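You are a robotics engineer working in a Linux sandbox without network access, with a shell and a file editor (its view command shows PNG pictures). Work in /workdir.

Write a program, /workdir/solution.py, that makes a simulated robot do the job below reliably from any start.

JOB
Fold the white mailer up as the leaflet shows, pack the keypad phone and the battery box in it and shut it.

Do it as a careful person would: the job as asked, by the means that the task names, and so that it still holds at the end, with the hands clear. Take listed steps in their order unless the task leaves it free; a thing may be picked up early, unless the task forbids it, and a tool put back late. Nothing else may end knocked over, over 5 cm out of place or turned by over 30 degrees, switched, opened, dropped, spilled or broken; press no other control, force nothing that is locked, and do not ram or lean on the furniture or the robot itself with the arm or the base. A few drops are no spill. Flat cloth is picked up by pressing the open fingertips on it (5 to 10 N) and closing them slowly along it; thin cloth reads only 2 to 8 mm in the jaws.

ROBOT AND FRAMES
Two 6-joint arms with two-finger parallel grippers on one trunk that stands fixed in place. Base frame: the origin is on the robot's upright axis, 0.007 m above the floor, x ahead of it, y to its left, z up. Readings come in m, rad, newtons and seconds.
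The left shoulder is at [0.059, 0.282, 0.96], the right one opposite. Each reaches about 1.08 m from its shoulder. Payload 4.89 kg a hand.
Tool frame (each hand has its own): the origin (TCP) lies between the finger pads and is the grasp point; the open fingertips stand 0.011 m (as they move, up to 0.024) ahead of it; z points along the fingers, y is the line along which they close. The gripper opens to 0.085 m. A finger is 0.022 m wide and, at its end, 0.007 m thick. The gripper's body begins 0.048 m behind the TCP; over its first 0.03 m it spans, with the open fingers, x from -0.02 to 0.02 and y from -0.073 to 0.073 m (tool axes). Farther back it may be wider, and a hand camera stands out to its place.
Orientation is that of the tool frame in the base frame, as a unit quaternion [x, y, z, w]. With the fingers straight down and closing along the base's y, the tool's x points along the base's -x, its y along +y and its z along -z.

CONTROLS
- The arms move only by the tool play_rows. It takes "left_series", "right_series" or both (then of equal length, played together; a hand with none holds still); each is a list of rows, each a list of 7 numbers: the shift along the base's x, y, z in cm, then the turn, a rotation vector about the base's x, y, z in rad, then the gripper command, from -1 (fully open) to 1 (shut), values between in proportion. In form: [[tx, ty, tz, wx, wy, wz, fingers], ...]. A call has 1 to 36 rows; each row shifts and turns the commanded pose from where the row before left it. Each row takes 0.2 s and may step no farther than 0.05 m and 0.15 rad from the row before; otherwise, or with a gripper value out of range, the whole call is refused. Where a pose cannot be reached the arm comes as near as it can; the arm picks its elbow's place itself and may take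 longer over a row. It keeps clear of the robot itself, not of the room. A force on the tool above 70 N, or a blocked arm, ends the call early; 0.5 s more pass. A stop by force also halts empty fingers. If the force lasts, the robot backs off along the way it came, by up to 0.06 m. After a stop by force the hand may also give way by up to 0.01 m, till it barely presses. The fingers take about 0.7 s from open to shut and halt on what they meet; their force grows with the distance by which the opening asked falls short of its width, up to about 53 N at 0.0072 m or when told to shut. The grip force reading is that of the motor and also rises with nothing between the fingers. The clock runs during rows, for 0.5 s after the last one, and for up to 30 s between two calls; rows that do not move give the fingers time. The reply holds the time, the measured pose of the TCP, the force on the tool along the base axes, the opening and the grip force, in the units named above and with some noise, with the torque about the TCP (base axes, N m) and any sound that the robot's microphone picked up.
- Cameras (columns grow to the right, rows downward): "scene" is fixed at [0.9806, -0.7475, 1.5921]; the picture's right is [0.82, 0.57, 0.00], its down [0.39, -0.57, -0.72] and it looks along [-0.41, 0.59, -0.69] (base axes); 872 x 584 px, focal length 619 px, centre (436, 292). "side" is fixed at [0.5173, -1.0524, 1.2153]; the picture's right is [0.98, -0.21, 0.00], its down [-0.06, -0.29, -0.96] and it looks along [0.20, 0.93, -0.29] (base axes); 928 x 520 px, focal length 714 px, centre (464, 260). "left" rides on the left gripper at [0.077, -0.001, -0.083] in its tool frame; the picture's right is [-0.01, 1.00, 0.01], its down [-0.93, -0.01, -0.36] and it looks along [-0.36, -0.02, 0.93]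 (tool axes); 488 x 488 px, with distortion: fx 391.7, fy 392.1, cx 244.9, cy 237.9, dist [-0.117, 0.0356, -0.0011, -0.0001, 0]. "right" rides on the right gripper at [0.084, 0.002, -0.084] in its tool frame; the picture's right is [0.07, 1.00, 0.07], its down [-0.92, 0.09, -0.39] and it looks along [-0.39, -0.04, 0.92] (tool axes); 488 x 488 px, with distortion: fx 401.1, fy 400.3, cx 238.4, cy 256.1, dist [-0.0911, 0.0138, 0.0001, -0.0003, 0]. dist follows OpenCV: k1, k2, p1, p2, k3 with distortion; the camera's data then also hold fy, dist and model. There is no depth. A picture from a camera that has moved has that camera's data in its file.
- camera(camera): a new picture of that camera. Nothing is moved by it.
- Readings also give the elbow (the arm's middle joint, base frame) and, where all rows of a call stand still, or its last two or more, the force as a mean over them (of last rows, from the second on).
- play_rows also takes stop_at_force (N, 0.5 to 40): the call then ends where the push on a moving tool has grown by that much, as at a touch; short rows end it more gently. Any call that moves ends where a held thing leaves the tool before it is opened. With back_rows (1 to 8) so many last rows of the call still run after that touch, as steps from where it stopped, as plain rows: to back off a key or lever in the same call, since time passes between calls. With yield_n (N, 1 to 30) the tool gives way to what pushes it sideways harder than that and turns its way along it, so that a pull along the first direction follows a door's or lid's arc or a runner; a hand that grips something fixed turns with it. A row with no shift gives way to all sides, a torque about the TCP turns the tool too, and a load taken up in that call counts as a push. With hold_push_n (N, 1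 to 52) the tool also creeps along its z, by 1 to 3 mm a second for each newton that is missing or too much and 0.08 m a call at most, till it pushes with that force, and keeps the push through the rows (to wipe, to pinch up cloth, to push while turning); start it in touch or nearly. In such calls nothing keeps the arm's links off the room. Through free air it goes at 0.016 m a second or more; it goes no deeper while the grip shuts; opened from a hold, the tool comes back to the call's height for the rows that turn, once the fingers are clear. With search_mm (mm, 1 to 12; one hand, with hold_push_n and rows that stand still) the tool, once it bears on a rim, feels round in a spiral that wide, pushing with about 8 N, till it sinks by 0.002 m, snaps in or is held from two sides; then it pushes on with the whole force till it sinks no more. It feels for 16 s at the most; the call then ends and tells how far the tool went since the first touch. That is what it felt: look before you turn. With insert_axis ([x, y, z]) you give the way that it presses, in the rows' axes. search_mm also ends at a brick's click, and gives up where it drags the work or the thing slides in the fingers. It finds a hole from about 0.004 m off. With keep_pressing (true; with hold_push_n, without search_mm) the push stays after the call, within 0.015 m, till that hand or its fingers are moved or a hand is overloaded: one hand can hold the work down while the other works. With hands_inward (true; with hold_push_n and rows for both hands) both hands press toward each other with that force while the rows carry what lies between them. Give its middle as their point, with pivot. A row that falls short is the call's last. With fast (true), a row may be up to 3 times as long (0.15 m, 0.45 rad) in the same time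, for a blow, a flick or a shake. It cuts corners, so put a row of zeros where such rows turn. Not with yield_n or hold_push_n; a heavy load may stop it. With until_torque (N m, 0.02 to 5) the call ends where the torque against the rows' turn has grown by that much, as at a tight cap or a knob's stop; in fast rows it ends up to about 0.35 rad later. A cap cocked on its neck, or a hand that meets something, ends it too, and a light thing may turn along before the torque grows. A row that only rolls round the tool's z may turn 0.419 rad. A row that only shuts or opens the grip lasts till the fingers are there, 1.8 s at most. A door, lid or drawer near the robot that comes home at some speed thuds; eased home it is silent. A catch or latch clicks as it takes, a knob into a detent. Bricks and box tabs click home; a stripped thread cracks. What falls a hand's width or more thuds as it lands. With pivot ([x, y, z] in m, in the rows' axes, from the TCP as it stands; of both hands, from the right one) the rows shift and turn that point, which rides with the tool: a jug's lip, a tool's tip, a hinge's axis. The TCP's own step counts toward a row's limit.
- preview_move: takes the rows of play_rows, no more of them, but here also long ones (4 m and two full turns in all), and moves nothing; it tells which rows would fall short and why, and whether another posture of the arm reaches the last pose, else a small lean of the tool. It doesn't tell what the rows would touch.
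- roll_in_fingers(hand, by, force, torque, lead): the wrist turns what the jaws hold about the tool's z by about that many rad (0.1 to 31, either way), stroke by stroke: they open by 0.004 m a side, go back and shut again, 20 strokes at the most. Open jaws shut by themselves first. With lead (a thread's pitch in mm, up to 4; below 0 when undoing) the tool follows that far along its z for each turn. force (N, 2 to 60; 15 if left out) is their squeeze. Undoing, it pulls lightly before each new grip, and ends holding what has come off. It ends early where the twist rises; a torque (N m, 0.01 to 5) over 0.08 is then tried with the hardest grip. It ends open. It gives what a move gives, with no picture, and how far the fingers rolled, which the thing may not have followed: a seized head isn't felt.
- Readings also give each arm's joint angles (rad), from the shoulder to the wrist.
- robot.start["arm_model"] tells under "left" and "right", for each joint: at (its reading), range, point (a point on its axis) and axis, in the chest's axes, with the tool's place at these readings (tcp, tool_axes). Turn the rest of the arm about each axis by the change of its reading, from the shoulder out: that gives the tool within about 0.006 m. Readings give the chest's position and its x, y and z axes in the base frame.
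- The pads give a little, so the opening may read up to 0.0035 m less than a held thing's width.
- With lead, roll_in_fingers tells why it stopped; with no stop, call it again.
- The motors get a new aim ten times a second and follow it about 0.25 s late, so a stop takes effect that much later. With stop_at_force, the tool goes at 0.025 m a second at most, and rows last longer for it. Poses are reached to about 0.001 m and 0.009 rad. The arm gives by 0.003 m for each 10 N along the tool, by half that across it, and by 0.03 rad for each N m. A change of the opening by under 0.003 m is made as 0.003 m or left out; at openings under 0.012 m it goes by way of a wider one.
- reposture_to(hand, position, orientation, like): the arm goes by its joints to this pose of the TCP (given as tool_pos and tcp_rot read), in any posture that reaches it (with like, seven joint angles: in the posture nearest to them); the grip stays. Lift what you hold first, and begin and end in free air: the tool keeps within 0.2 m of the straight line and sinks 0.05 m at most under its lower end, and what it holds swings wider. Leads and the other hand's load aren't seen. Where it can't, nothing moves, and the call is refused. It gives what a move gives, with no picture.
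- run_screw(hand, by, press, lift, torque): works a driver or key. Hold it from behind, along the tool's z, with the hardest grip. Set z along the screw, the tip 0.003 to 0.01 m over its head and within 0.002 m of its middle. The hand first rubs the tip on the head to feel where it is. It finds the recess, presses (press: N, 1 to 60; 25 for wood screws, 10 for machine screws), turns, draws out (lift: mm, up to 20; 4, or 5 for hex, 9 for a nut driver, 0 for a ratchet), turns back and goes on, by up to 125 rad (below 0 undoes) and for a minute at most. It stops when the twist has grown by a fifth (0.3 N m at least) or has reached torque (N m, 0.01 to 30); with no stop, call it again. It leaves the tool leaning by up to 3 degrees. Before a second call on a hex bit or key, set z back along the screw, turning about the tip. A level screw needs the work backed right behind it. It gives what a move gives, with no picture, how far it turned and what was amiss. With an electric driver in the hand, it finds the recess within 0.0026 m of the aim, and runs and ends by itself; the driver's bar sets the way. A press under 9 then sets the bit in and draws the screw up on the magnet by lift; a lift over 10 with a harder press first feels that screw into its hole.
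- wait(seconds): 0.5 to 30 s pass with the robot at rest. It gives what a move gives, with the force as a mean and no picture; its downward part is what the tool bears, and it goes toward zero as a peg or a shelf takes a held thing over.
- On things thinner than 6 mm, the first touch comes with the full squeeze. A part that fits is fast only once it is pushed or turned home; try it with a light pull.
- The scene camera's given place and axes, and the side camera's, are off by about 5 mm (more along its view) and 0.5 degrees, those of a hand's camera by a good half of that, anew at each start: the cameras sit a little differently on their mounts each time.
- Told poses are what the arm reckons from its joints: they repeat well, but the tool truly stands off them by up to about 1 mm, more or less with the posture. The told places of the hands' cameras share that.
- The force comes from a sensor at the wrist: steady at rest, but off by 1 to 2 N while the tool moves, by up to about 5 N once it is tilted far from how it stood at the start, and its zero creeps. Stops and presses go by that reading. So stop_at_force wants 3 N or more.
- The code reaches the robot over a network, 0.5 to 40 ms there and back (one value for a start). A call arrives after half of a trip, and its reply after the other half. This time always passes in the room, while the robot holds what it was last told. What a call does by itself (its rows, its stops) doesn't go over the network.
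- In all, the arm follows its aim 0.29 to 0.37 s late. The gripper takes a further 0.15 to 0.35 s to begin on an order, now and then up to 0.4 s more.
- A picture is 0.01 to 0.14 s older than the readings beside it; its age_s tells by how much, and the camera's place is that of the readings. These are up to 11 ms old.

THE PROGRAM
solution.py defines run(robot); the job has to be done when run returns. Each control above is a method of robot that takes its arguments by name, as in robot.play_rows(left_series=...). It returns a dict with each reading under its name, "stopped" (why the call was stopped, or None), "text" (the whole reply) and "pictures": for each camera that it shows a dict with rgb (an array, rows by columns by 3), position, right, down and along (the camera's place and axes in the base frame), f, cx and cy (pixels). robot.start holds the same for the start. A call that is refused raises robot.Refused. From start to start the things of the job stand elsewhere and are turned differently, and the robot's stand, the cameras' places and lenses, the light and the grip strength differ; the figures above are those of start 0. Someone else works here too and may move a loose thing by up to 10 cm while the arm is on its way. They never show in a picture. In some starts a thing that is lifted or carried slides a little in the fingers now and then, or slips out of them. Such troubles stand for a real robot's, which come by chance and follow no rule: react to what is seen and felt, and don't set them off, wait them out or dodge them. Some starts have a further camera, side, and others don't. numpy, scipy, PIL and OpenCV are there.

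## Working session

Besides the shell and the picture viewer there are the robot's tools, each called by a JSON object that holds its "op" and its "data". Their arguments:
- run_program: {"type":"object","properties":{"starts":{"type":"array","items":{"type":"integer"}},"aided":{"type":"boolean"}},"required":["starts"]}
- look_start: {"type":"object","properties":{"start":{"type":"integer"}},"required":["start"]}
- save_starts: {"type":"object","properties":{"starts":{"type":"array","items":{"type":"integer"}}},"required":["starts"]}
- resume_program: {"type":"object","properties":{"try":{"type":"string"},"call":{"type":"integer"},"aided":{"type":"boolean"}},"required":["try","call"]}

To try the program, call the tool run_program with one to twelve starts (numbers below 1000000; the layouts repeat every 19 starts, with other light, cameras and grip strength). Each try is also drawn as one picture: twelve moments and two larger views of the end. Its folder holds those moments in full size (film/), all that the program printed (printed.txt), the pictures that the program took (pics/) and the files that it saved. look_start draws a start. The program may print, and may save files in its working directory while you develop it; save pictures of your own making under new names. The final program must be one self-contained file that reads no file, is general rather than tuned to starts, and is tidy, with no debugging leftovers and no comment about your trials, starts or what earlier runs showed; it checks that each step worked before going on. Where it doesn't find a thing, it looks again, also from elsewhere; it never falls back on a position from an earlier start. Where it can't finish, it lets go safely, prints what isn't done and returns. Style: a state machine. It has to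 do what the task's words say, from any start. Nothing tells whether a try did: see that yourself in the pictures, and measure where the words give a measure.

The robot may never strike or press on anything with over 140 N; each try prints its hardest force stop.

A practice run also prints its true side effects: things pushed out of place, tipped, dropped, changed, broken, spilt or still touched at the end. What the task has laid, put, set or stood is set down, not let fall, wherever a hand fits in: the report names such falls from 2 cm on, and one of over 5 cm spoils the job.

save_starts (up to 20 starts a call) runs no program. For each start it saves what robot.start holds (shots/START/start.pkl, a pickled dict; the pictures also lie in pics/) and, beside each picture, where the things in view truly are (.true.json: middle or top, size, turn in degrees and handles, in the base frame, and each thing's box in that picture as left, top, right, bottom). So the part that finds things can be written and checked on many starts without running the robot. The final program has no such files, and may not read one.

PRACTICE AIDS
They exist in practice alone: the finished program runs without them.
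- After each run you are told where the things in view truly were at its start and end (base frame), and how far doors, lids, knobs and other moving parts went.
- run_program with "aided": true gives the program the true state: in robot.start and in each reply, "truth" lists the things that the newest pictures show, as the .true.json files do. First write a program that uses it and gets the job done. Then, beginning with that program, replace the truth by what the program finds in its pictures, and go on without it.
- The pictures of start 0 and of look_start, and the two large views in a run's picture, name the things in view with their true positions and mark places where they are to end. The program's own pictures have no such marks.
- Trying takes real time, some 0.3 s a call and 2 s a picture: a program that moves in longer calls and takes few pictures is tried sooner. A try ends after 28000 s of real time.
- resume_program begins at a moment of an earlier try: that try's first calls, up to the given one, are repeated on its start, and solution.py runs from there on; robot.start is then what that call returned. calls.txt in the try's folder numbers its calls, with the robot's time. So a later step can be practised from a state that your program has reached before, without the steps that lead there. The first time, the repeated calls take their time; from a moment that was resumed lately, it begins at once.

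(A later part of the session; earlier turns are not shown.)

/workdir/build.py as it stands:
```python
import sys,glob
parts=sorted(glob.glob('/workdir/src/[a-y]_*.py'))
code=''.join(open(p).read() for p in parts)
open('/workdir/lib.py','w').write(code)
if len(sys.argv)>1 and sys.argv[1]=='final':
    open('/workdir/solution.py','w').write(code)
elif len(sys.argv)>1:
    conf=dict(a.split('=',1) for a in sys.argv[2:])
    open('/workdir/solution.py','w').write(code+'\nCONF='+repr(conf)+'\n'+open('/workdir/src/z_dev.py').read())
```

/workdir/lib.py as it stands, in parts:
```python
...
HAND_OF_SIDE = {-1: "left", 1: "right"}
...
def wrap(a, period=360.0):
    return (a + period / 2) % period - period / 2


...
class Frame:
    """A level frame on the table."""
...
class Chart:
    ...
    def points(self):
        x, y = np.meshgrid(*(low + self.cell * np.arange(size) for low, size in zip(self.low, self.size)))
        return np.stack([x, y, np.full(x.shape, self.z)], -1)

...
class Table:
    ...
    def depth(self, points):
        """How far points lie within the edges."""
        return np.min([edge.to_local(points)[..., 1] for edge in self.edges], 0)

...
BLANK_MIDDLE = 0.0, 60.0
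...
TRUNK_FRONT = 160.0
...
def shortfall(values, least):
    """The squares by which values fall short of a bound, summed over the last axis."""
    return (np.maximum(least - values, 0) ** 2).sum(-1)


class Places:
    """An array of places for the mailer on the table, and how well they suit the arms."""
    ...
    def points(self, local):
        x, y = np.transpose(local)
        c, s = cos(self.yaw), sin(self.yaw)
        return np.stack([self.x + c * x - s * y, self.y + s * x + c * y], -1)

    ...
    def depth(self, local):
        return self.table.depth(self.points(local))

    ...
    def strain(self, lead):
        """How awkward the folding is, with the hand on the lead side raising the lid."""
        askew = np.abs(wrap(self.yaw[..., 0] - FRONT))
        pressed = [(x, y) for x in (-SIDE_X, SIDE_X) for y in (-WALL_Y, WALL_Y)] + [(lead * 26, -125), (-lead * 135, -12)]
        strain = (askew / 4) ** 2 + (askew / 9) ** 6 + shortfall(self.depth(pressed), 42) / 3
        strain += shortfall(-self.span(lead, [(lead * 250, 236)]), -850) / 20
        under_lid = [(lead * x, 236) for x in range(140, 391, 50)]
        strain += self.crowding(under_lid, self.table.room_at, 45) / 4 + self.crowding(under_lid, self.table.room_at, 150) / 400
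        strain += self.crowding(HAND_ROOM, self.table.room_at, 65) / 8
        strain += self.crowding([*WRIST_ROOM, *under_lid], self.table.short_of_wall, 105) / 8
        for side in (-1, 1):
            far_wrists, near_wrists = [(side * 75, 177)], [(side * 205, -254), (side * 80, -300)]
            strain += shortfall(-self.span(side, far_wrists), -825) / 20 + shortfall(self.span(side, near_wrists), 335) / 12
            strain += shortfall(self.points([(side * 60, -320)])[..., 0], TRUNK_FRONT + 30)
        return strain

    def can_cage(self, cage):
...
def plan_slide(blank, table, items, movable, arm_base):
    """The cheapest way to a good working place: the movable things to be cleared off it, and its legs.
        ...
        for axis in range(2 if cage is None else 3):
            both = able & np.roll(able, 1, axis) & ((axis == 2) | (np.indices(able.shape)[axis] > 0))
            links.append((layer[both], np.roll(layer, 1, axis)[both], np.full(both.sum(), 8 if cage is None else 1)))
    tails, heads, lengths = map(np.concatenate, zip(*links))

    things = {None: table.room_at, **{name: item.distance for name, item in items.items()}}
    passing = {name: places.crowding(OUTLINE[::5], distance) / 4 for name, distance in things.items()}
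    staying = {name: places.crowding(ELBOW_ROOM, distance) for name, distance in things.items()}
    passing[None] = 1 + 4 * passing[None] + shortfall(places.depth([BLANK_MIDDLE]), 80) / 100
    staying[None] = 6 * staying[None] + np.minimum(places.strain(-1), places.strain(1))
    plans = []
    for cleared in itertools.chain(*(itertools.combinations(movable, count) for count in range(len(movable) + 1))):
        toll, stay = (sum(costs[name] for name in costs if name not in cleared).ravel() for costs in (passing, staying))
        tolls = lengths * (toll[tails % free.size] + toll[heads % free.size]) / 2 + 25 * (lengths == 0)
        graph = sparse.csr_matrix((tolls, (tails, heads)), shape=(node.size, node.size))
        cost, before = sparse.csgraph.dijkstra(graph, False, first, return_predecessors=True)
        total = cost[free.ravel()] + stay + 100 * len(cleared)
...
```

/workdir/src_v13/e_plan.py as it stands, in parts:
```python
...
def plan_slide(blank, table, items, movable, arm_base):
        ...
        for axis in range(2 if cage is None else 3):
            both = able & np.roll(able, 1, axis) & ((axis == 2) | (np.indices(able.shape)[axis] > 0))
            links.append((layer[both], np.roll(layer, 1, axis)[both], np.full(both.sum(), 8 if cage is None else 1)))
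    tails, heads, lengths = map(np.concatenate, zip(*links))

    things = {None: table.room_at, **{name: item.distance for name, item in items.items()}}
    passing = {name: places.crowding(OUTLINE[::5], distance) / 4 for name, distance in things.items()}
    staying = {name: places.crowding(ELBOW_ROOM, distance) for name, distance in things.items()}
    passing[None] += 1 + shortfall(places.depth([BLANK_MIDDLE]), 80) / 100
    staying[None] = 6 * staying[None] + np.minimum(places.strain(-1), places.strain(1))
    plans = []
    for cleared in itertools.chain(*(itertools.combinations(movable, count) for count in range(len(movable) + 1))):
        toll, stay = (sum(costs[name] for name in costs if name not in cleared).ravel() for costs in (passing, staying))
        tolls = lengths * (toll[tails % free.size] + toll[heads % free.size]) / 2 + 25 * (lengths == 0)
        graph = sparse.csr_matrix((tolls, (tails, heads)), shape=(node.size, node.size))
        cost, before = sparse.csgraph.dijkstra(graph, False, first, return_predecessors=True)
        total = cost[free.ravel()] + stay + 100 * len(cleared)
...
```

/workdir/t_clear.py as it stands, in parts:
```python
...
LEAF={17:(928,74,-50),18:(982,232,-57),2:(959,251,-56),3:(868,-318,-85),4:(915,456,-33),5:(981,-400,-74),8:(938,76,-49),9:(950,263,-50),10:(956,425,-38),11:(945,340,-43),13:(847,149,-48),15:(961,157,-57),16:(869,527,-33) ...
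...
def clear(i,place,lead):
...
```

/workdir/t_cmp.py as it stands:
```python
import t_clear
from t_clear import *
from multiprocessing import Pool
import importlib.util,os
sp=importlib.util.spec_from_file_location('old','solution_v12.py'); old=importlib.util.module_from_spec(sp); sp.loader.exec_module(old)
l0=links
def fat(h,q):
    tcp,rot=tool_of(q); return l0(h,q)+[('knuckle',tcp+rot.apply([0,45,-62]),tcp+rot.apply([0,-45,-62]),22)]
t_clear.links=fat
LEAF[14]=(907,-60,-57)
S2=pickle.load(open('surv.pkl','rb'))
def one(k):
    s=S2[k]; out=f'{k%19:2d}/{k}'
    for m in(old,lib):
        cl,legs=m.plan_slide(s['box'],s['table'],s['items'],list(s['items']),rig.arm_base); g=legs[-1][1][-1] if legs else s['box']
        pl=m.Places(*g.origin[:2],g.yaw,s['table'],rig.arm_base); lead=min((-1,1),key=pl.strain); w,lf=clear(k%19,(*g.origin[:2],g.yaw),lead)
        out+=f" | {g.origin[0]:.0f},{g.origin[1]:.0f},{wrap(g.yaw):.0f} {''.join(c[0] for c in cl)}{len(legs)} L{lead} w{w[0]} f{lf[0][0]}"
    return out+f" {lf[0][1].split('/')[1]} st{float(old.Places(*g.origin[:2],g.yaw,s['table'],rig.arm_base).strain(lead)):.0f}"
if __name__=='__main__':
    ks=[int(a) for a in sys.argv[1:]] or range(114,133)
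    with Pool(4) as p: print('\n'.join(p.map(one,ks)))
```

```bash
cd /workdir && cat > /tmp/e.py <<'EOF'
import sys; sys.path.insert(0,'/workdir'); from ed import *
sub('e','''    passing[None] = 1 + 4 * passing[None] + shortfall(places.depth([BLANK_MIDDLE]), 80) / 100''','''    passing[None] += 1 + shortfall(places.depth([BLANK_MIDDLE]), 80) / 100''')
sub('e','''            strain += shortfall(self.points([(side * 60, -320)])[..., 0], TRUNK_FRONT + 30)
''','''            strain += shortfall(self.points([(side * 60, -320)])[..., 0], TRUNK_FRONT + 30)
            strain += shortfall(side * (self.y - self.arm_base[HAND_OF_SIDE[side]][1]), 60) / 3
''')
EOF
python3 /tmp/e.py && python3 build.py && cat > t_mc2.py <<'EOF'
from t_cmp import *
LEAF[3]=(860,-317,-83)
def one(a):
    k,seed=a; rng=np.random.default_rng(seed+k); s=S2[k]; items=dict(s['items']); b=s['box']
    box=Frame(*(b.origin+np.r_[rng.normal(0,2,2),0]),b.yaw+rng.normal(0,.5))
    for n in range(10):
        cl,legs=plan_slide(box,s['table'],items,list(items),rig.arm_base)
        if cl: items.pop(cl[0]); continue
        if not legs: break
        g=legs[0][1][-1]; sd=8 if legs[0][0] is None else 2
        box=Frame(*(g.origin+np.r_[rng.normal(0,sd,2),0]),g.yaw+rng.normal(0,sd/2))
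    pl=Places(*box.origin[:2],box.yaw,s['table'],rig.arm_base); lead=min((-1,1),key=pl.strain); w,lf=clear(k%19,(*box.origin[:2],box.yaw),lead)
    return k%19,*box.origin[:2],wrap(box.yaw),lead,w[0],lf[0][0],n
if __name__=='__main__':
    with Pool(3) as p: r=np.array(p.map(one,[(k,s) for k in S2 for s in range(14 if k%19==3 else 3)]))
    for i in range(19):
        q=r[r[:,0]==i]; print(i,' '.join(f'{n}{a:.0f}..{b:.0f}' for n,a,b in zip(('x','y','yaw','L','wall','leaf','n'),q[:,1:].min(0),q[:,1:].max(0))))
EOF
time OMP_NUM_THREADS=1 python3 t_mc2.py
```

```text
0 x612..620 y81..93 yaw-97..-94 L1..1 wall121..135 leaf92..106 n2..2
1 x603..635 y-104..-48 yaw-88..-83 L1..1 wall96..124 leaf76..106 n2..4
2 x630..638 y28..36 yaw-99..-95 L1..1 wall133..148 leaf59..72 n1..1
3 x444..525 y-135..-58 yaw-78..-63 L-1..-1 wall104..243 leaf48..135 n4..9
4 x612..637 y143..161 yaw-102..-100 L1..1 wall92..97 leaf50..53 n2..2
5 x584..606 y-189..-129 yaw-86..-72 L-1..-1 wall142..219 leaf88..100 n4..9
6 x528..549 y-8..9 yaw-103..-72 L-1..-1 wall152..224 leaf62..114 n1..1
7 x609..630 y12..35 yaw-93..-90 L1..1 wall142..153 leaf136..149 n4..6
8 x540..605 y-101..2 yaw-106..-86 L1..1 wall95..139 leaf41..59 n3..4
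9 x608..616 y43..61 yaw-96..-87 L1..1 wall120..141 leaf57..72 n1..1
10 x627..637 y122..139 yaw-104..-100 L1..1 wall100..112 leaf60..72 n3..6
11 x641..664 y54..66 yaw-100..-94 L1..1 wall109..132 leaf45..61 n2..2
12 x616..626 y-29..-1 yaw-91..-83 L1..1 wall112..156 leaf105..136 n2..2
13 x603..620 y-192..-168 yaw-76..-73 L1..1 wall132..156 leaf91..109 n1..1
14 x518..539 y-35..-12 yaw-107..-100 L1..1 wall70..83 leaf53..61 n2..3
15 x594..600 y-26..-1 yaw-99..-88 L1..1 wall137..160 leaf72..92 n2..2
16 x625..646 y179..202 yaw-104..-99 L1..1 wall107..117 leaf45..54 n1..2
17 x611..622 y-166..-157 yaw-77..-72 L1..1 wall139..156 leaf99..111 n2..3
18 x614..622 y54..116 yaw-100..-93 L1..1 wall99..136 leaf57..82 n1..2
real	6m20.740s
user	10m11.820s
sys	1m52.307s
```

```bash
cd /workdir && cp -r src src_v14 && python3 build.py final && wc solution.py && python3 -c "import ast;ast.parse(open('solution.py').read())" && grep -n -i "open(\|pickle\|debug\|start 0\|layout\|trial" solution.py | head -20
```

```text
 1922 11336 95036 solution.py
```

{"op": "run_program", "data": {"starts": [136,137,138,139,140,141,142,143,144,145,146,147]}}

```text
start 136: the program ran to its end; ended at 788 s after 310 calls; force stops 7, the hardest at 82 N; side effects: none; picture: runs/084_start136/film.png
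truly, at the start (base frame, m): white mailer middle [0.553, -0.416, 0.745], turned 114.0 degrees; keypad phone middle [0.547, -0.746, 0.752], turned -49.0 degrees; white mailer inside top [0.55, -0.418, 0.747], turned 114.0 degrees; battery box middle [0.386, -0.04, 0.753], turned -178.0 degrees; white mailer left lid wing middle [0.443, -0.577, 0.745], turned to 0.0 degrees (shut 90.0, open 0.0); white mailer tuck flap middle [0.33, -0.514, 0.745], turned to -0.0 degrees (shut 90.0, open 0.0); white mailer right inner wall middle [0.478, -0.244, 0.745], turned to 0.0 degrees (shut 90.0, open 0.0); case lid middle [0.522, -1.007, 0.762], turned -83.0 degrees; white mailer right front ear middle [0.583, -0.279, 0.745], turned to -0.0 degrees (shut 90.0, open 0.0); white mailer right wall top middle [0.491, -0.273, 0.745], turned to 0.0 degrees (shut 90.0, open 0.0); white mailer left back ear middle [0.523, -0.553, 0.745], turned to 0.0 degrees (shut 90.0, open 0.0); white mailer right outer wall middle [0.504, -0.303, 0.745], turned to -0.0 degrees (shut 90.0, open 0.0); white mailer lid middle [0.402, -0.482, 0.745], turned to -0.0 degrees (shut 90.0, open 0.0); light switch rocker middle [0.945, -0.063, 1.196], turned to 7.0 degrees (shut -7.0, open 7.0); white mailer right back ear middle [0.432, -0.345, 0.745], turned to 0.0 degrees (shut 90.0, open 0.0); white mailer left inner wall middle [0.629, -0.588, 0.745], turned to 0.0 degrees (shut 90.0, open 0.0)
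truly, at the end (base frame, m): white mailer middle [0.603, -0.128, 0.745], turned -158.0 degrees; keypad phone middle [0.547, -0.746, 0.752], turned -49.0 degrees; white mailer inside top [0.605, -0.132, 0.747], turned -158.0 degrees; battery box middle [0.435, -0.706, 0.753], turned 147.0 degrees; white mailer right inner wall middle [0.429, -0.197, 0.745], turned to 0.0 degrees (shut 90.0, open 0.0); white mailer right lid wing middle [0.568, -0.321, 0.745], turned to 0.2 degrees (shut 90.0, open 0.0); white mailer right back ear middle [0.528, -0.246, 0.745], turned to -0.0 degrees (shut 90.0, open 0.0); white mailer right wall top middle [0.459, -0.186, 0.745], turned to 0.0 degrees (shut 90.0, open 0.0); white mailer right outer wall middle [0.489, -0.173, 0.745], turned to 0.0 degrees (shut 90.0, open 0.0)
truly, parts that move: white mailer left lid wing turns from 90 (shut) to 0 (open) degrees: 0 at the start, 0 to 0.2 on the way, 0.2 at the end; white mailer tuck flap turns from 90 (shut) to 0 (open) degrees: -0 at the start, -0 to -0 on the way, 0 at the end; white mailer right inner wall turns from 90 (shut) to 0 (open) degrees: 0 at the start, 0 to 0 on the way, 0 at the end; white mailer right front ear turns from 90 (shut) to 0 (open) degrees: -0 at the start, -0 to 0.1 on the way, 0 at the end; white mailer right wall top turns from 90 (shut) to 0 (open) degrees: 0 at the start, 0 to 0 on the way, 0 at the end; white mailer left back ear turns from 90 (shut) to 0 (open) degrees: 0 at the start, 0 to 0.2 on the way, 0.2 at the end; white mailer right outer wall turns from 90 (shut) to 0 (open) degrees: -0 at the start, -0 to -0 on the way, 0 at the end; white mailer lid turns from 90 (shut) to 0 (open) degrees: -0 at the start, -0 to 0.1 on the way, 0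 at the end
slide_blank: a hand did not get through: stopped in row 9 (right hand): the force on the tool passed its limit at 70 N (the readings are from after the stop); the commanded pose is now the measured one
slide_blank: the mailer is not to be seen
slide_blank: a hand did not get through: stopped in row 11 (right hand): the force on the tool passed its limit at 78 N (the readings are from after the stop); the commanded pose is now the measured one
slide_blank: a hand did not get through: stopped in row 11 (right hand): the force on the tool passed its limit at 79 N (the readings are from after the stop); the commanded pose is now the measured one
slide_blank: a hand did not get through: stopped in row 10 (right hand): the force on the tool passed its limit at 78 N (the readings are from after the stop); the commanded pose is now the measured one
slide_blank: a hand did not get through: stopped in row 11 (right hand): the force on the tool passed its limit at 82 N (the readings are from after the stop); the commanded pose is now the measured one
slide_blank: a hand did not get through: stopped in row 10 (right hand): the force on the tool passed its limit at 78 N (the readings are from after the stop); the commanded pose is now the measured one
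Not done: lift front, raise back, fold front, fold back, fold ears, fold ears, roll side, roll side, pack, pack, fold wing, fold wing, fold flap, tuck flap, press lid

start 137: the program ran to its end; ended at 835 s after 428 calls; force stops 0; side effects: none; picture: runs/084_start137/film.png
truly, at the start (base frame, m): white mailer middle [0.637, 0.159, 0.737], turned -18.0 degrees; keypad phone middle [0.981, 0.038, 0.744], turned -55.0 degrees; white mailer inside top [0.639, 0.163, 0.739], turned -18.0 degrees; battery box middle [0.431, 0.506, 0.744], turned 133.0 degrees; white mailer left lid wing middle [0.589, 0.348, 0.737], turned to 0.0 degrees (shut 90.0, open 0.0); white mailer tuck flap middle [0.712, 0.391, 0.737], turned to -0.0 degrees (shut 90.0, open 0.0); light switch rocker middle [0.703, 0.748, 1.188], turned to 7.0 degrees (shut -7.0, open 7.0); white mailer left back ear middle [0.554, 0.272, 0.737], turned to 0.0 degrees (shut 90.0, open 0.0); white mailer lid middle [0.688, 0.317, 0.737], turned to -0.0 degrees (shut 90.0, open 0.0); white mailer back wall middle [0.663, 0.239, 0.737], turned to -0.0 degrees (shut 90.0, open 0.0); white mailer left inner wall middle [0.458, 0.216, 0.737], turned to 0.0 degrees (shut 90.0, open 0.0); white mailer left wall top middle [0.489, 0.206, 0.737], turned to 0.0 degrees (shut 90.0, open 0.0); white mailer left outer wall middle [0.52, 0.196, 0.737], turned to -0.0 degrees (shut 90.0, open 0.0); leaflet middle [0.915, 0.456, 0.868], turned -33.0 degrees; white mailer right lid wing middle [0.787, 0.285, 0.737], turned to 0.0 degrees (shut 90.0, open 0.0)
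truly, at the end (base frame, m): white mailer left wall top middle [0.631, 0.25, 0.796], turned to 93.2 degrees (shut 90.0, open 0.0); white mailer right wall top middle [0.599, 0.073, 0.796], turned to 88.5 degrees (shut 90.0, open 0.0); white mailer left outer wall middle [0.632, 0.254, 0.767], turned to 89.6 degrees (shut 90.0, open 0.0); white mailer left lid wing middle [0.631, 0.241, 0.772], turned to 93.1 degrees (shut 90.0, open 0.0); white mailer right outer wall middle [0.598, 0.07, 0.767], turned to 89.5 degrees (shut 90.0, open 0.0); white mailer right lid wing middle [0.602, 0.082, 0.772], turned to 93.6 degrees (shut 90.0, open 0.0); white mailer left inner wall middle [0.631, 0.247, 0.767], turned to 86.1 degrees (shut 90.0, open 0.0); white mailer right inner wall middle [0.6, 0.077, 0.767], turned to 90.8 degrees (shut 90.0, open 0.0); white mailer lid middle [0.616, 0.162, 0.794], turned to 91.5 degrees (shut 90.0, open 0.0); white mailer front wall middle [0.562, 0.171, 0.766], turned to 89.3 degrees (shut 90.0, open 0.0); white mailer tuck flap middle [0.565, 0.171, 0.765], turned to 88.1 degrees (shut 90.0, open 0.0); white mailer back wall middle [0.668, 0.152, 0.767], turned to 91.0 degrees (shut 90.0, open 0.0); leaflet middle [0.915, 0.456, 0.868], turned -33.0 degrees; light switch rocker middle [0.703, 0.748, 1.188], turned to 7.0 degrees (shut -7.0, open 7.0)
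truly, parts that move: white mailer left lid wing turns from 90 (shut) to 0 (open) degrees: 0 at the start, 0 to 161.5 on the way, 93.1 at the end; white mailer tuck flap turns from 90 (shut) to 0 (open) degrees: -0 at the start, -0.9 to 124.4 on the way, 88.1 at the end; light switch rocker turns from -7 (shut) to 7 (open) degrees: 7 at the start, 7 to 7 on the way, 7 at the end; white mailer left back ear turns from 90 (shut) to 0 (open) degrees: 0 at the start, -20.1 to 157.7 on the way, 89.5 at the end; white mailer lid turns from 90 (shut) to 0 (open) degrees: -0 at the start, -43.5 to 91.5 on the way, 91.5 at the end; white mailer back wall turns from 90 (shut) to 0 (open) degrees: -0 at the start, -0 to 145.1 on the way, 91 at the end; white mailer left inner wall turns from 90 (shut) to 0 (open) degrees: 0 at the start, 0 to 109.5 on the way, 86.1 at the end; white mailer left wall top turns from 90 (shut) to 0 (open) degrees: 0 at the start, 0 to 98.3 on the way, 93.2 at the end
pack: a hand did not get through: stopped in row 6 (right hand): the held thing left the tool; the commanded pose is now the measured one
The mailer is folded, packed and shut.

start 138: the program ran to its end; ended at 1007 s after 501 calls; force stops 0; side effects: none; picture: runs/084_start138/film.png
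truly, at the start (base frame, m): white mailer middle [0.593, -0.541, 0.732], turned 132.0 degrees; keypad phone middle [0.706, -0.107, 0.739], turned 97.0 degrees; white mailer inside top [0.59, -0.544, 0.733], turned 132.0 degrees; battery box middle [0.815, -0.754, 0.74], turned 47.0 degrees; white mailer right back ear middle [0.456, -0.512, 0.732], turned to 0.0 degrees (shut 90.0, open 0.0); white mailer right wall top middle [0.488, -0.426, 0.732], turned to 0.0 degrees (shut 90.0, open 0.0); white mailer right inner wall middle [0.466, -0.402, 0.732], turned to 0.0 degrees (shut 90.0, open 0.0); white mailer right lid wing middle [0.401, -0.576, 0.732], turned to 0.0 degrees (shut 90.0, open 0.0); white mailer right outer wall middle [0.51, -0.45, 0.732], turned to -0.0 degrees (shut 90.0, open 0.0); white mailer back wall middle [0.531, -0.597, 0.732], turned to -0.0 degrees (shut 90.0, open 0.0); white mailer right front ear middle [0.577, -0.402, 0.732], turned to -0.0 degrees (shut 90.0, open 0.0); white mailer lid middle [0.471, -0.652, 0.732], turned to -0.0 degrees (shut 90.0, open 0.0); white mailer tuck flap middle [0.413, -0.705, 0.732], turned to -0.0 degrees (shut 90.0, open 0.0); white mailer front wall middle [0.654, -0.485, 0.732], turned to 0.0 degrees (shut 90.0, open 0.0); white mailer left lid wing middle [0.54, -0.729, 0.732], turned to 0.0 degrees (shut 90.0, open 0.0); white mailer left back ear middle [0.609, -0.68, 0.732], turned to 0.0 degrees (shut 90.0, open 0.0)
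truly, at the end (base frame, m): white mailer left wall top middle [0.582, -0.068, 0.791], turned to 85.5 degrees (shut 90.0, open 0.0); white mailer right wall top middle [0.617, -0.245, 0.791], turned to 93.0 degrees (shut 90.0, open 0.0); white mailer right outer wall middle [0.618, -0.249, 0.762], turned to 89.5 degrees (shut 90.0, open 0.0); white mailer left outer wall middle [0.581, -0.065, 0.762], turned to 89.5 degrees (shut 90.0, open 0.0); white mailer right lid wing middle [0.616, -0.236, 0.767], turned to 93.6 degrees (shut 90.0, open 0.0); white mailer left lid wing middle [0.584, -0.078, 0.767], turned to 93.8 degrees (shut 90.0, open 0.0); white mailer left inner wall middle [0.582, -0.072, 0.762], turned to 93.7 degrees (shut 90.0, open 0.0); white mailer right inner wall middle [0.616, -0.241, 0.762], turned to 86.3 degrees (shut 90.0, open 0.0); white mailer lid middle [0.6, -0.157, 0.789], turned to 91.4 degrees (shut 90.0, open 0.0); white mailer front wall middle [0.546, -0.167, 0.761], turned to 89.3 degrees (shut 90.0, open 0.0); white mailer tuck flap middle [0.549, -0.167, 0.76], turned to 88.2 degrees (shut 90.0, open 0.0); white mailer back wall middle [0.652, -0.146, 0.762], turned to 91.1 degrees (shut 90.0, open 0.0); leaflet middle [0.981, -0.4, 0.863], turned -74.0 degrees
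truly, parts that move: white mailer right back ear turns from 90 (shut) to 0 (open) degrees: 0 at the start, -16.9 to 160.6 on the way, 89.5 at the end; white mailer right wall top turns from 90 (shut) to 0 (open) degrees: 0 at the start, 0 to 98.4 on the way, 93 at the end; white mailer right inner wall turns from 90 (shut) to 0 (open) degrees: 0 at the start, 0 to 107.2 on the way, 86.3 at the end; white mailer right lid wing turns from 90 (shut) to 0 (open) degrees: 0 at the start, 0 to 161.7 on the way, 93.6 at the end; white mailer right outer wall turns from 90 (shut) to 0 (open) degrees: -0 at the start, -0.1 to 90.5 on the way, 89.5 at the end; white mailer back wall turns from 90 (shut) to 0 (open) degrees: -0 at the start, -0 to 143.9 on the way, 91.1 at the end; white mailer right front ear turns from 90 (shut) to 0 (open) degrees: -0 at the start, -25 to 160.3 on the way, 89.5 at the end; white mailer lid turns from 90 (shut) to 0 (open) degrees: -0 at the start, -44.1 to 91.4 on the way, 91.4 at the end
pack: a hand did not get through: stopped in row 7 (right hand): the held thing left the tool; the commanded pose is now the measured one
The mailer is folded, packed and shut.

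start 139: the program ran to its end; ended at 783 s after 397 calls; force stops 0; side effects: none; picture: runs/084_start139/film.png
truly, at the start (base frame, m): white mailer middle [0.551, 0.033, 0.735], turned -110.0 degrees; keypad phone middle [0.63, 0.306, 0.741], turned 33.0 degrees; white mailer inside top [0.555, 0.032, 0.736], turned -110.0 degrees; battery box middle [0.631, -0.318, 0.743], turned -145.0 degrees; white mailer right inner wall middle [0.488, -0.144, 0.735], turned to 0.0 degrees (shut 90.0, open 0.0); white mailer right wall top middle [0.499, -0.113, 0.735], turned to 0.0 degrees (shut 90.0, open 0.0); white mailer right back ear middle [0.59, -0.101, 0.735], turned to 0.0 degrees (shut 90.0, open 0.0); white mailer right outer wall middle [0.51, -0.083, 0.735], turned to -0.0 degrees (shut 90.0, open 0.0); white mailer right lid wing middle [0.673, -0.12, 0.735], turned to 0.0 degrees (shut 90.0, open 0.0); white mailer left inner wall middle [0.614, 0.211, 0.735], turned to 0.0 degrees (shut 90.0, open 0.0); white mailer right front ear middle [0.436, -0.046, 0.735], turned to -0.0 degrees (shut 90.0, open 0.0); white mailer left wall top middle [0.603, 0.18, 0.735], turned to 0.0 degrees (shut 90.0, open 0.0); white mailer back wall middle [0.63, 0.005, 0.735], turned to -0.0 degrees (shut 90.0, open 0.0); white mailer left outer wall middle [0.592, 0.149, 0.735], turned to -0.0 degrees (shut 90.0, open 0.0); white mailer lid middle [0.707, -0.022, 0.735], turned to -0.0 degrees (shut 90.0, open 0.0); white mailer left back ear middle [0.666, 0.113, 0.735], turned to 0.0 degrees (shut 90.0, open 0.0)
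truly, at the end (base frame, m): white mailer right wall top middle [0.516, -0.089, 0.794], turned to 93.2 degrees (shut 90.0, open 0.0); white mailer left wall top middle [0.551, 0.088, 0.794], turned to 92.5 degrees (shut 90.0, open 0.0); white mailer right outer wall middle [0.515, -0.093, 0.765], turned to 89.5 degrees (shut 90.0, open 0.0); white mailer left outer wall middle [0.552, 0.091, 0.765], turned to 89.5 degrees (shut 90.0, open 0.0); white mailer right lid wing middle [0.519, -0.08, 0.77], turned to 93.1 degrees (shut 90.0, open 0.0); white mailer left lid wing middle [0.55, 0.078, 0.77], turned to 94.7 degrees (shut 90.0, open 0.0); white mailer right inner wall middle [0.517, -0.086, 0.765], turned to 86.1 degrees (shut 90.0, open 0.0); white mailer left inner wall middle [0.55, 0.084, 0.765], turned to 86.8 degrees (shut 90.0, open 0.0); white mailer lid middle [0.534, -0.001, 0.792], turned to 91.5 degrees (shut 90.0, open 0.0); white mailer front wall middle [0.48, 0.01, 0.764], turned to 89.3 degrees (shut 90.0, open 0.0); white mailer tuck flap middle [0.483, 0.009, 0.763], turned to 88.1 degrees (shut 90.0, open 0.0); white mailer back wall middle [0.586, -0.011, 0.765], turned to 91.0 degrees (shut 90.0, open 0.0)
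truly, parts that move: white mailer right inner wall turns from 90 (shut) to 0 (open) degrees: 0 at the start, 0 to 100.4 on the way, 86.1 at the end; white mailer right wall top turns from 90 (shut) to 0 (open) degrees: 0 at the start, 0 to 98.8 on the way, 93.2 at the end; white mailer right back ear turns from 90 (shut) to 0 (open) degrees: 0 at the start, -19.1 to 161.5 on the way, 89.5 at the end; white mailer right outer wall turns from 90 (shut) to 0 (open) degrees: -0 at the start, -0.1 to 90.5 on the way, 89.5 at the end; white mailer right lid wing turns from 90 (shut) to 0 (open) degrees: 0 at the start, 0 to 160.9 on the way, 93.1 at the end; white mailer left inner wall turns from 90 (shut) to 0 (open) degrees: 0 at the start, 0 to 111.7 on the way, 86.8 at the end; white mailer right front ear turns from 90 (shut) to 0 (open) degrees: -0 at the start, -25.9 to 161.2 on the way, 89.5 at the end; white mailer left wall top turns from 90 (shut) to 0 (open) degrees: 0 at the start, 0 to 93.9 on the way, 92.5 at the end
pack: a hand did not get through: stopped in row 6 (left hand): the force on the tool changed by as much as was asked; the commanded pose now lies on the row's line, as far along as the tool got
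The mailer is folded, packed and shut.

start 140: the program ran to its end; ended at 938 s after 467 calls; force stops 0; side effects: none; picture: runs/084_start140/film.png
truly, at the start (base frame, m): white mailer middle [0.731, -0.131, 0.75], turned 14.0 degrees; keypad phone middle [0.525, 0.102, 0.757], turned 46.0 degrees; white mailer inside top [0.73, -0.127, 0.752], turned 14.0 degrees; battery box middle [1.02, -0.339, 0.758], turned -15.0 degrees; white mailer left inner wall middle [0.549, -0.177, 0.75], turned to -0.0 degrees (shut 90.0, open 0.0); white mailer left front ear middle [0.641, -0.239, 0.75], turned to -0.0 degrees (shut 90.0, open 0.0); white mailer left wall top middle [0.58, -0.169, 0.75], turned to -0.0 degrees (shut 90.0, open 0.0); white mailer left outer wall middle [0.612, -0.161, 0.75], turned to -0.0 degrees (shut 90.0, open 0.0); white mailer left back ear middle [0.601, -0.079, 0.75], turned to 0.0 degrees (shut 90.0, open 0.0); white mailer tuck flap middle [0.672, 0.105, 0.75], turned to -0.0 degrees (shut 90.0, open 0.0); white mailer left lid wing middle [0.59, 0.004, 0.75], turned to 0.0 degrees (shut 90.0, open 0.0); white mailer front wall middle [0.751, -0.212, 0.75], turned to 0.0 degrees (shut 90.0, open 0.0); white mailer lid middle [0.691, 0.029, 0.75], turned to -0.0 degrees (shut 90.0, open 0.0); white mailer back wall middle [0.711, -0.05, 0.75], turned to -0.0 degrees (shut 90.0, open 0.0); white mailer right lid wing middle [0.791, 0.055, 0.75], turned to 0.0 degrees (shut 90.0, open 0.0); white mailer right front ear middle [0.861, -0.183, 0.75], turned to -0.0 degrees (shut 90.0, open 0.0)
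truly, at the end (base frame, m): white mailer left wall top middle [0.634, 0.094, 0.809], turned to 91.8 degrees (shut 90.0, open 0.0); white mailer right wall top middle [0.629, -0.086, 0.809], turned to 90.1 degrees (shut 90.0, open 0.0); white mailer left outer wall middle [0.634, 0.097, 0.78], turned to 89.5 degrees (shut 90.0, open 0.0); white mailer right outer wall middle [0.629, -0.09, 0.78], turned to 89.5 degrees (shut 90.0, open 0.0); white mailer left lid wing middle [0.635, 0.084, 0.785], turned to 93.6 degrees (shut 90.0, open 0.0); white mailer right lid wing middle [0.63, -0.077, 0.785], turned to 93.9 degrees (shut 90.0, open 0.0); white mailer left inner wall middle [0.634, 0.09, 0.78], turned to 87.5 degrees (shut 90.0, open 0.0); white mailer right inner wall middle [0.629, -0.083, 0.78], turned to 89.2 degrees (shut 90.0, open 0.0); white mailer lid middle [0.632, 0.004, 0.807], turned to 91.5 degrees (shut 90.0, open 0.0); white mailer front wall middle [0.577, 0.005, 0.779], turned to 89.3 degrees (shut 90.0, open 0.0); white mailer tuck flap middle [0.58, 0.005, 0.778], turned to 88.1 degrees (shut 90.0, open 0.0); white mailer back wall middle [0.685, 0.002, 0.78], turned to 91.1 degrees (shut 90.0, open 0.0)
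truly, parts that move: white mailer left inner wall turns from 90 (shut) to 0 (open) degrees: -0 at the start, -0 to 100.2 on the way, 87.5 at the end; white mailer left front ear turns from 90 (shut) to 0 (open) degrees: -0 at the start, -20.6 to 163.4 on the way, 89.8 at the end; white mailer left wall top turns from 90 (shut) to 0 (open) degrees: -0 at the start, -0 to 98.3 on the way, 91.8 at the end; white mailer left outer wall turns from 90 (shut) to 0 (open) degrees: -0 at the start, -0.1 to 90.4 on the way, 89.5 at the end; white mailer left back ear turns from 90 (shut) to 0 (open) degrees: 0 at the start, -18.8 to 156.9 on the way, 89.5 at the end; white mailer tuck flap turns from 90 (shut) to 0 (open) degrees: -0 at the start, -0.5 to 122.9 on the way, 88.1 at the end; white mailer left lid wing turns from 90 (shut) to 0 (open) degrees: 0 at the start, 0 to 161.8 on the way, 93.6 at the end; white mailer front wall turns from 90 (shut) to 0 (open) degrees: 0 at the start, 0 to 143.8 on the way, 89.3 at the end
The mailer is folded, packed and shut.

start 141: the program ran to its end; ended at 855 s after 432 calls; force stops 0; side effects: none; picture: runs/084_start141/film.png
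truly, at the start (base frame, m): white mailer middle [0.725, -0.241, 0.745], turned 65.0 degrees; keypad phone middle [0.555, 0.069, 0.752], turned -75.0 degrees; white mailer inside top [0.721, -0.239, 0.747], turned 65.0 degrees; battery box middle [0.935, -0.427, 0.753], turned 74.0 degrees; white mailer left lid wing middle [0.531, -0.265, 0.745], turned to 0.0 degrees (shut 90.0, open 0.0); white mailer left inner wall middle [0.645, -0.412, 0.745], turned to 0.0 degrees (shut 90.0, open 0.0); white mailer left back ear middle [0.602, -0.31, 0.745], turned to 0.0 degrees (shut 90.0, open 0.0); white mailer left wall top middle [0.659, -0.383, 0.745], turned to -0.0 degrees (shut 90.0, open 0.0); white mailer left outer wall middle [0.673, -0.353, 0.745], turned to -0.0 degrees (shut 90.0, open 0.0); white mailer right lid wing middle [0.618, -0.077, 0.745], turned to 0.0 degrees (shut 90.0, open 0.0); white mailer tuck flap middle [0.504, -0.138, 0.745], turned to -0.0 degrees (shut 90.0, open 0.0); white mailer lid middle [0.575, -0.171, 0.745], turned to -0.0 degrees (shut 90.0, open 0.0); white mailer right back ear middle [0.698, -0.103, 0.745], turned to 0.0 degrees (shut 90.0, open 0.0); white mailer back wall middle [0.649, -0.206, 0.745], turned to -0.0 degrees (shut 90.0, open 0.0); white mailer left front ear middle [0.751, -0.379, 0.745], turned to -0.0 degrees (shut 90.0, open 0.0); white mailer right inner wall middle [0.804, -0.071, 0.745], turned to 0.0 degrees (shut 90.0, open 0.0)
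truly, at the end (base frame, m): white mailer left wall top middle [0.56, 0.082, 0.804], turned to 93.5 degrees (shut 90.0, open 0.0); white mailer right wall top middle [0.527, -0.096, 0.804], turned to 90.7 degrees (shut 90.0, open 0.0); white mailer left outer wall middle [0.56, 0.085, 0.775], turned to 89.5 degrees (shut 90.0, open 0.0); white mailer left lid wing middle [0.559, 0.072, 0.78], turned to 94.0 degrees (shut 90.0, open 0.0); white mailer right outer wall middle [0.526, -0.099, 0.775], turned to 89.5 degrees (shut 90.0, open 0.0); white mailer right lid wing middle [0.529, -0.086, 0.78], turned to 93.8 degrees (shut 90.0, open 0.0); white mailer left inner wall middle [0.559, 0.078, 0.775], turned to 85.8 degrees (shut 90.0, open 0.0); white mailer right inner wall middle [0.527, -0.092, 0.775], turned to 88.6 degrees (shut 90.0, open 0.0); white mailer lid middle [0.544, -0.007, 0.802], turned to 91.5 degrees (shut 90.0, open 0.0); white mailer front wall middle [0.49, 0.003, 0.775], turned to 89.3 degrees (shut 90.0, open 0.0); white mailer tuck flap middle [0.493, 0.003, 0.774], turned to 88.1 degrees (shut 90.0, open 0.0); white mailer back wall middle [0.596, -0.017, 0.775], turned to 91.1 degrees (shut 90.0, open 0.0); light switch rocker middle [0.917, 0.347, 1.197], turned to 7.0 degrees (shut -7.0, open 7.0)
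truly, parts that move: white mailer left lid wing turns from 90 (shut) to 0 (open) degrees: 0 at the start, 0 to 163.2 on the way, 94 at the end; white mailer left inner wall turns from 90 (shut) to 0 (open) degrees: 0 at the start, 0 to 106.7 on the way, 85.8 at the end; white mailer left back ear turns from 90 (shut) to 0 (open) degrees: 0 at the start, -19.1 to 159.4 on the way, 89.5 at the end; white mailer left wall top turns from 90 (shut) to 0 (open) degrees: -0 at the start, -0 to 98.3 on the way, 93.5 at the end; white mailer left outer wall turns from 90 (shut) to 0 (open) degrees: -0 at the start, -0.1 to 90.5 on the way, 89.5 at the end; white mailer right lid wing turns from 90 (shut) to 0 (open) degrees: 0 at the start, 0 to 162.6 on the way, 93.8 at the end; white mailer tuck flap turns from 90 (shut) to 0 (open) degrees: -0 at the start, -0.3 to 121.7 on the way, 88.1 at the end; white mailer lid turns from 90 (shut) to 0 (open) degrees: -0 at the start, -43.4 to 91.5 on the way, 91.5 at the end
The mailer is folded, packed and shut.

start 142: the program ran to its end; ended at 772 s after 376 calls; force stops 0; side effects: none; picture: runs/084_start142/film.png
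truly, at the start (base frame, m): white mailer middle [0.593, 0.061, 0.743], turned -72.0 degrees; keypad phone middle [0.413, 0.19, 0.749], turned -54.0 degrees; white mailer inside top [0.597, 0.062, 0.744], turned -72.0 degrees; battery box middle [0.822, -0.224, 0.749], turned 171.0 degrees; white mailer left inner wall middle [0.536, 0.24, 0.743], turned to 0.0 degrees (shut 90.0, open 0.0); white mailer left back ear middle [0.637, 0.194, 0.743], turned to 0.0 degrees (shut 90.0, open 0.0); white mailer left wall top middle [0.546, 0.209, 0.743], turned to 0.0 degrees (shut 90.0, open 0.0); white mailer left lid wing middle [0.72, 0.21, 0.743], turned to 0.0 degrees (shut 90.0, open 0.0); white mailer left outer wall middle [0.556, 0.178, 0.743], turned to -0.0 degrees (shut 90.0, open 0.0); white mailer left front ear middle [0.48, 0.144, 0.743], turned to -0.0 degrees (shut 90.0, open 0.0); white mailer back wall middle [0.673, 0.086, 0.743], turned to -0.0 degrees (shut 90.0, open 0.0); white mailer lid middle [0.751, 0.111, 0.743], turned to -0.0 degrees (shut 90.0, open 0.0); leaflet middle [0.95, 0.263, 0.874], turned -50.0 degrees; light switch rocker middle [0.809, 0.619, 1.194], turned to 7.0 degrees (shut -7.0, open 7.0); white mailer tuck flap middle [0.825, 0.135, 0.743], turned to -0.0 degrees (shut 90.0, open 0.0); white mailer front wall middle [0.514, 0.035, 0.743], turned to 0.0 degrees (shut 90.0, open 0.0)
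truly, at the end (base frame, m): white mailer left wall top middle [0.621, 0.133, 0.801], turned to 93.1 degrees (shut 90.0, open 0.0); white mailer right wall top middle [0.606, -0.047, 0.802], turned to 91.1 degrees (shut 90.0, open 0.0); white mailer left outer wall middle [0.622, 0.136, 0.772], turned to 89.5 degrees (shut 90.0, open 0.0); white mailer right outer wall middle [0.606, -0.05, 0.772], turned to 89.5 degrees (shut 90.0, open 0.0); white mailer left lid wing middle [0.622, 0.124, 0.778], turned to 92.7 degrees (shut 90.0, open 0.0); white mailer right lid wing middle [0.608, -0.037, 0.778], turned to 94.9 degrees (shut 90.0, open 0.0); white mailer left inner wall middle [0.621, 0.129, 0.772], turned to 86.2 degrees (shut 90.0, open 0.0); white mailer right inner wall middle [0.607, -0.043, 0.773], turned to 88.2 degrees (shut 90.0, open 0.0); white mailer lid middle [0.614, 0.043, 0.799], turned to 91.5 degrees (shut 90.0, open 0.0); white mailer front wall middle [0.56, 0.048, 0.772], turned to 89.3 degrees (shut 90.0, open 0.0); white mailer tuck flap middle [0.563, 0.047, 0.771], turned to 88.1 degrees (shut 90.0, open 0.0); white mailer back wall middle [0.667, 0.039, 0.772], turned to 91.1 degrees (shut 90.0, open 0.0); leaflet middle [0.95, 0.263, 0.874], turned -50.0 degrees
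truly, parts that move: white mailer left inner wall turns from 90 (shut) to 0 (open) degrees: 0 at the start, 0 to 108.5 on the way, 86.2 at the end; white mailer left back ear turns from 90 (shut) to 0 (open) degrees: 0 at the start, -16.3 to 159.1 on the way, 89.5 at the end; white mailer left wall top turns from 90 (shut) to 0 (open) degrees: 0 at the start, 0 to 98.9 on the way, 93.1 at the end; white mailer left lid wing turns from 90 (shut) to 0 (open) degrees: 0 at the start, 0 to 160.3 on the way, 92.7 at the end; white mailer left outer wall turns from 90 (shut) to 0 (open) degrees: -0 at the start, -0.1 to 90.5 on the way, 89.5 at the end; white mailer left front ear turns from 90 (shut) to 0 (open) degrees: -0 at the start, -22 to 161.8 on the way, 89.5 at the end; white mailer back wall turns from 90 (shut) to 0 (open) degrees: -0 at the start, -0 to 143.6 on the way, 91.1 at the end; white mailer lid turns from 90 (shut) to 0 (open) degrees: -0 at the start, -43.1 to 91.5 on the way, 91.5 at the end
The mailer is folded, packed and shut.

start 143: the program ran to its end; ended at 827 s after 422 calls; force stops 0; side effects: none; picture: runs/084_start143/film.png
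truly, at the start (base frame, m): white mailer middle [0.727, 0.19, 0.749], turned 101.0 degrees; keypad phone middle [0.957, -0.03, 0.755], turned 146.0 degrees; white mailer inside top [0.723, 0.189, 0.75], turned 101.0 degrees; battery box middle [0.507, 0.475, 0.756], turned 99.0 degrees; white mailer right lid wing middle [0.544, 0.259, 0.749], turned to 0.0 degrees (shut 90.0, open 0.0); white mailer right back ear middle [0.624, 0.285, 0.749], turned to 0.0 degrees (shut 90.0, open 0.0); white mailer right inner wall middle [0.69, 0.375, 0.749], turned to 0.0 degrees (shut 90.0, open 0.0); white mailer right wall top middle [0.696, 0.343, 0.749], turned to 0.0 degrees (shut 90.0, open 0.0); white mailer right outer wall middle [0.703, 0.311, 0.749], turned to -0.0 degrees (shut 90.0, open 0.0); white mailer left lid wing middle [0.585, 0.056, 0.749], turned to 0.0 degrees (shut 90.0, open 0.0); white mailer lid middle [0.565, 0.158, 0.749], turned to -0.0 degrees (shut 90.0, open 0.0); white mailer tuck flap middle [0.488, 0.142, 0.749], turned to -0.0 degrees (shut 90.0, open 0.0); white mailer back wall middle [0.645, 0.174, 0.749], turned to -0.0 degrees (shut 90.0, open 0.0); white mailer left back ear middle [0.669, 0.063, 0.749], turned to 0.0 degrees (shut 90.0, open 0.0); white mailer right front ear middle [0.785, 0.318, 0.749], turned to -0.0 degrees (shut 90.0, open 0.0); white mailer left inner wall middle [0.764, 0.006, 0.749], turned to 0.0 degrees (shut 90.0, open 0.0)
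truly, at the end (base frame, m): white mailer middle [0.634, 0.129, 0.749], turned -102.0 degrees; white mailer left wall top middle [0.653, 0.217, 0.808], turned to 93.1 degrees (shut 90.0, open 0.0); white mailer right wall top middle [0.616, 0.041, 0.808], turned to 88.6 degrees (shut 90.0, open 0.0); white mailer left front ear middle [0.623, 0.223, 0.777], turned to 89.5 degrees (shut 90.0, open 0.0); white mailer left outer wall middle [0.654, 0.22, 0.778], turned to 89.5 degrees (shut 90.0, open 0.0); white mailer right outer wall middle [0.615, 0.037, 0.778], turned to 89.5 degrees (shut 90.0, open 0.0); white mailer left lid wing middle [0.652, 0.207, 0.784], turned to 93.8 degrees (shut 90.0, open 0.0); white mailer right lid wing middle [0.619, 0.049, 0.784], turned to 92.9 degrees (shut 90.0, open 0.0); white mailer right inner wall middle [0.617, 0.044, 0.779], turned to 90.7 degrees (shut 90.0, open 0.0); white mailer left inner wall middle [0.652, 0.213, 0.778], turned to 86.2 degrees (shut 90.0, open 0.0); white mailer lid middle [0.635, 0.129, 0.805], turned to 91.5 degrees (shut 90.0, open 0.0); white mailer front wall middle [0.581, 0.14, 0.778], turned to 89.3 degrees (shut 90.0, open 0.0); white mailer tuck flap middle [0.584, 0.139, 0.777], turned to 88.1 degrees (shut 90.0, open 0.0); white mailer back wall middle [0.687, 0.118, 0.778], turned to 91.0 degrees (shut 90.0, open 0.0); leaflet middle [0.956, 0.425, 0.88], turned -38.0 degrees
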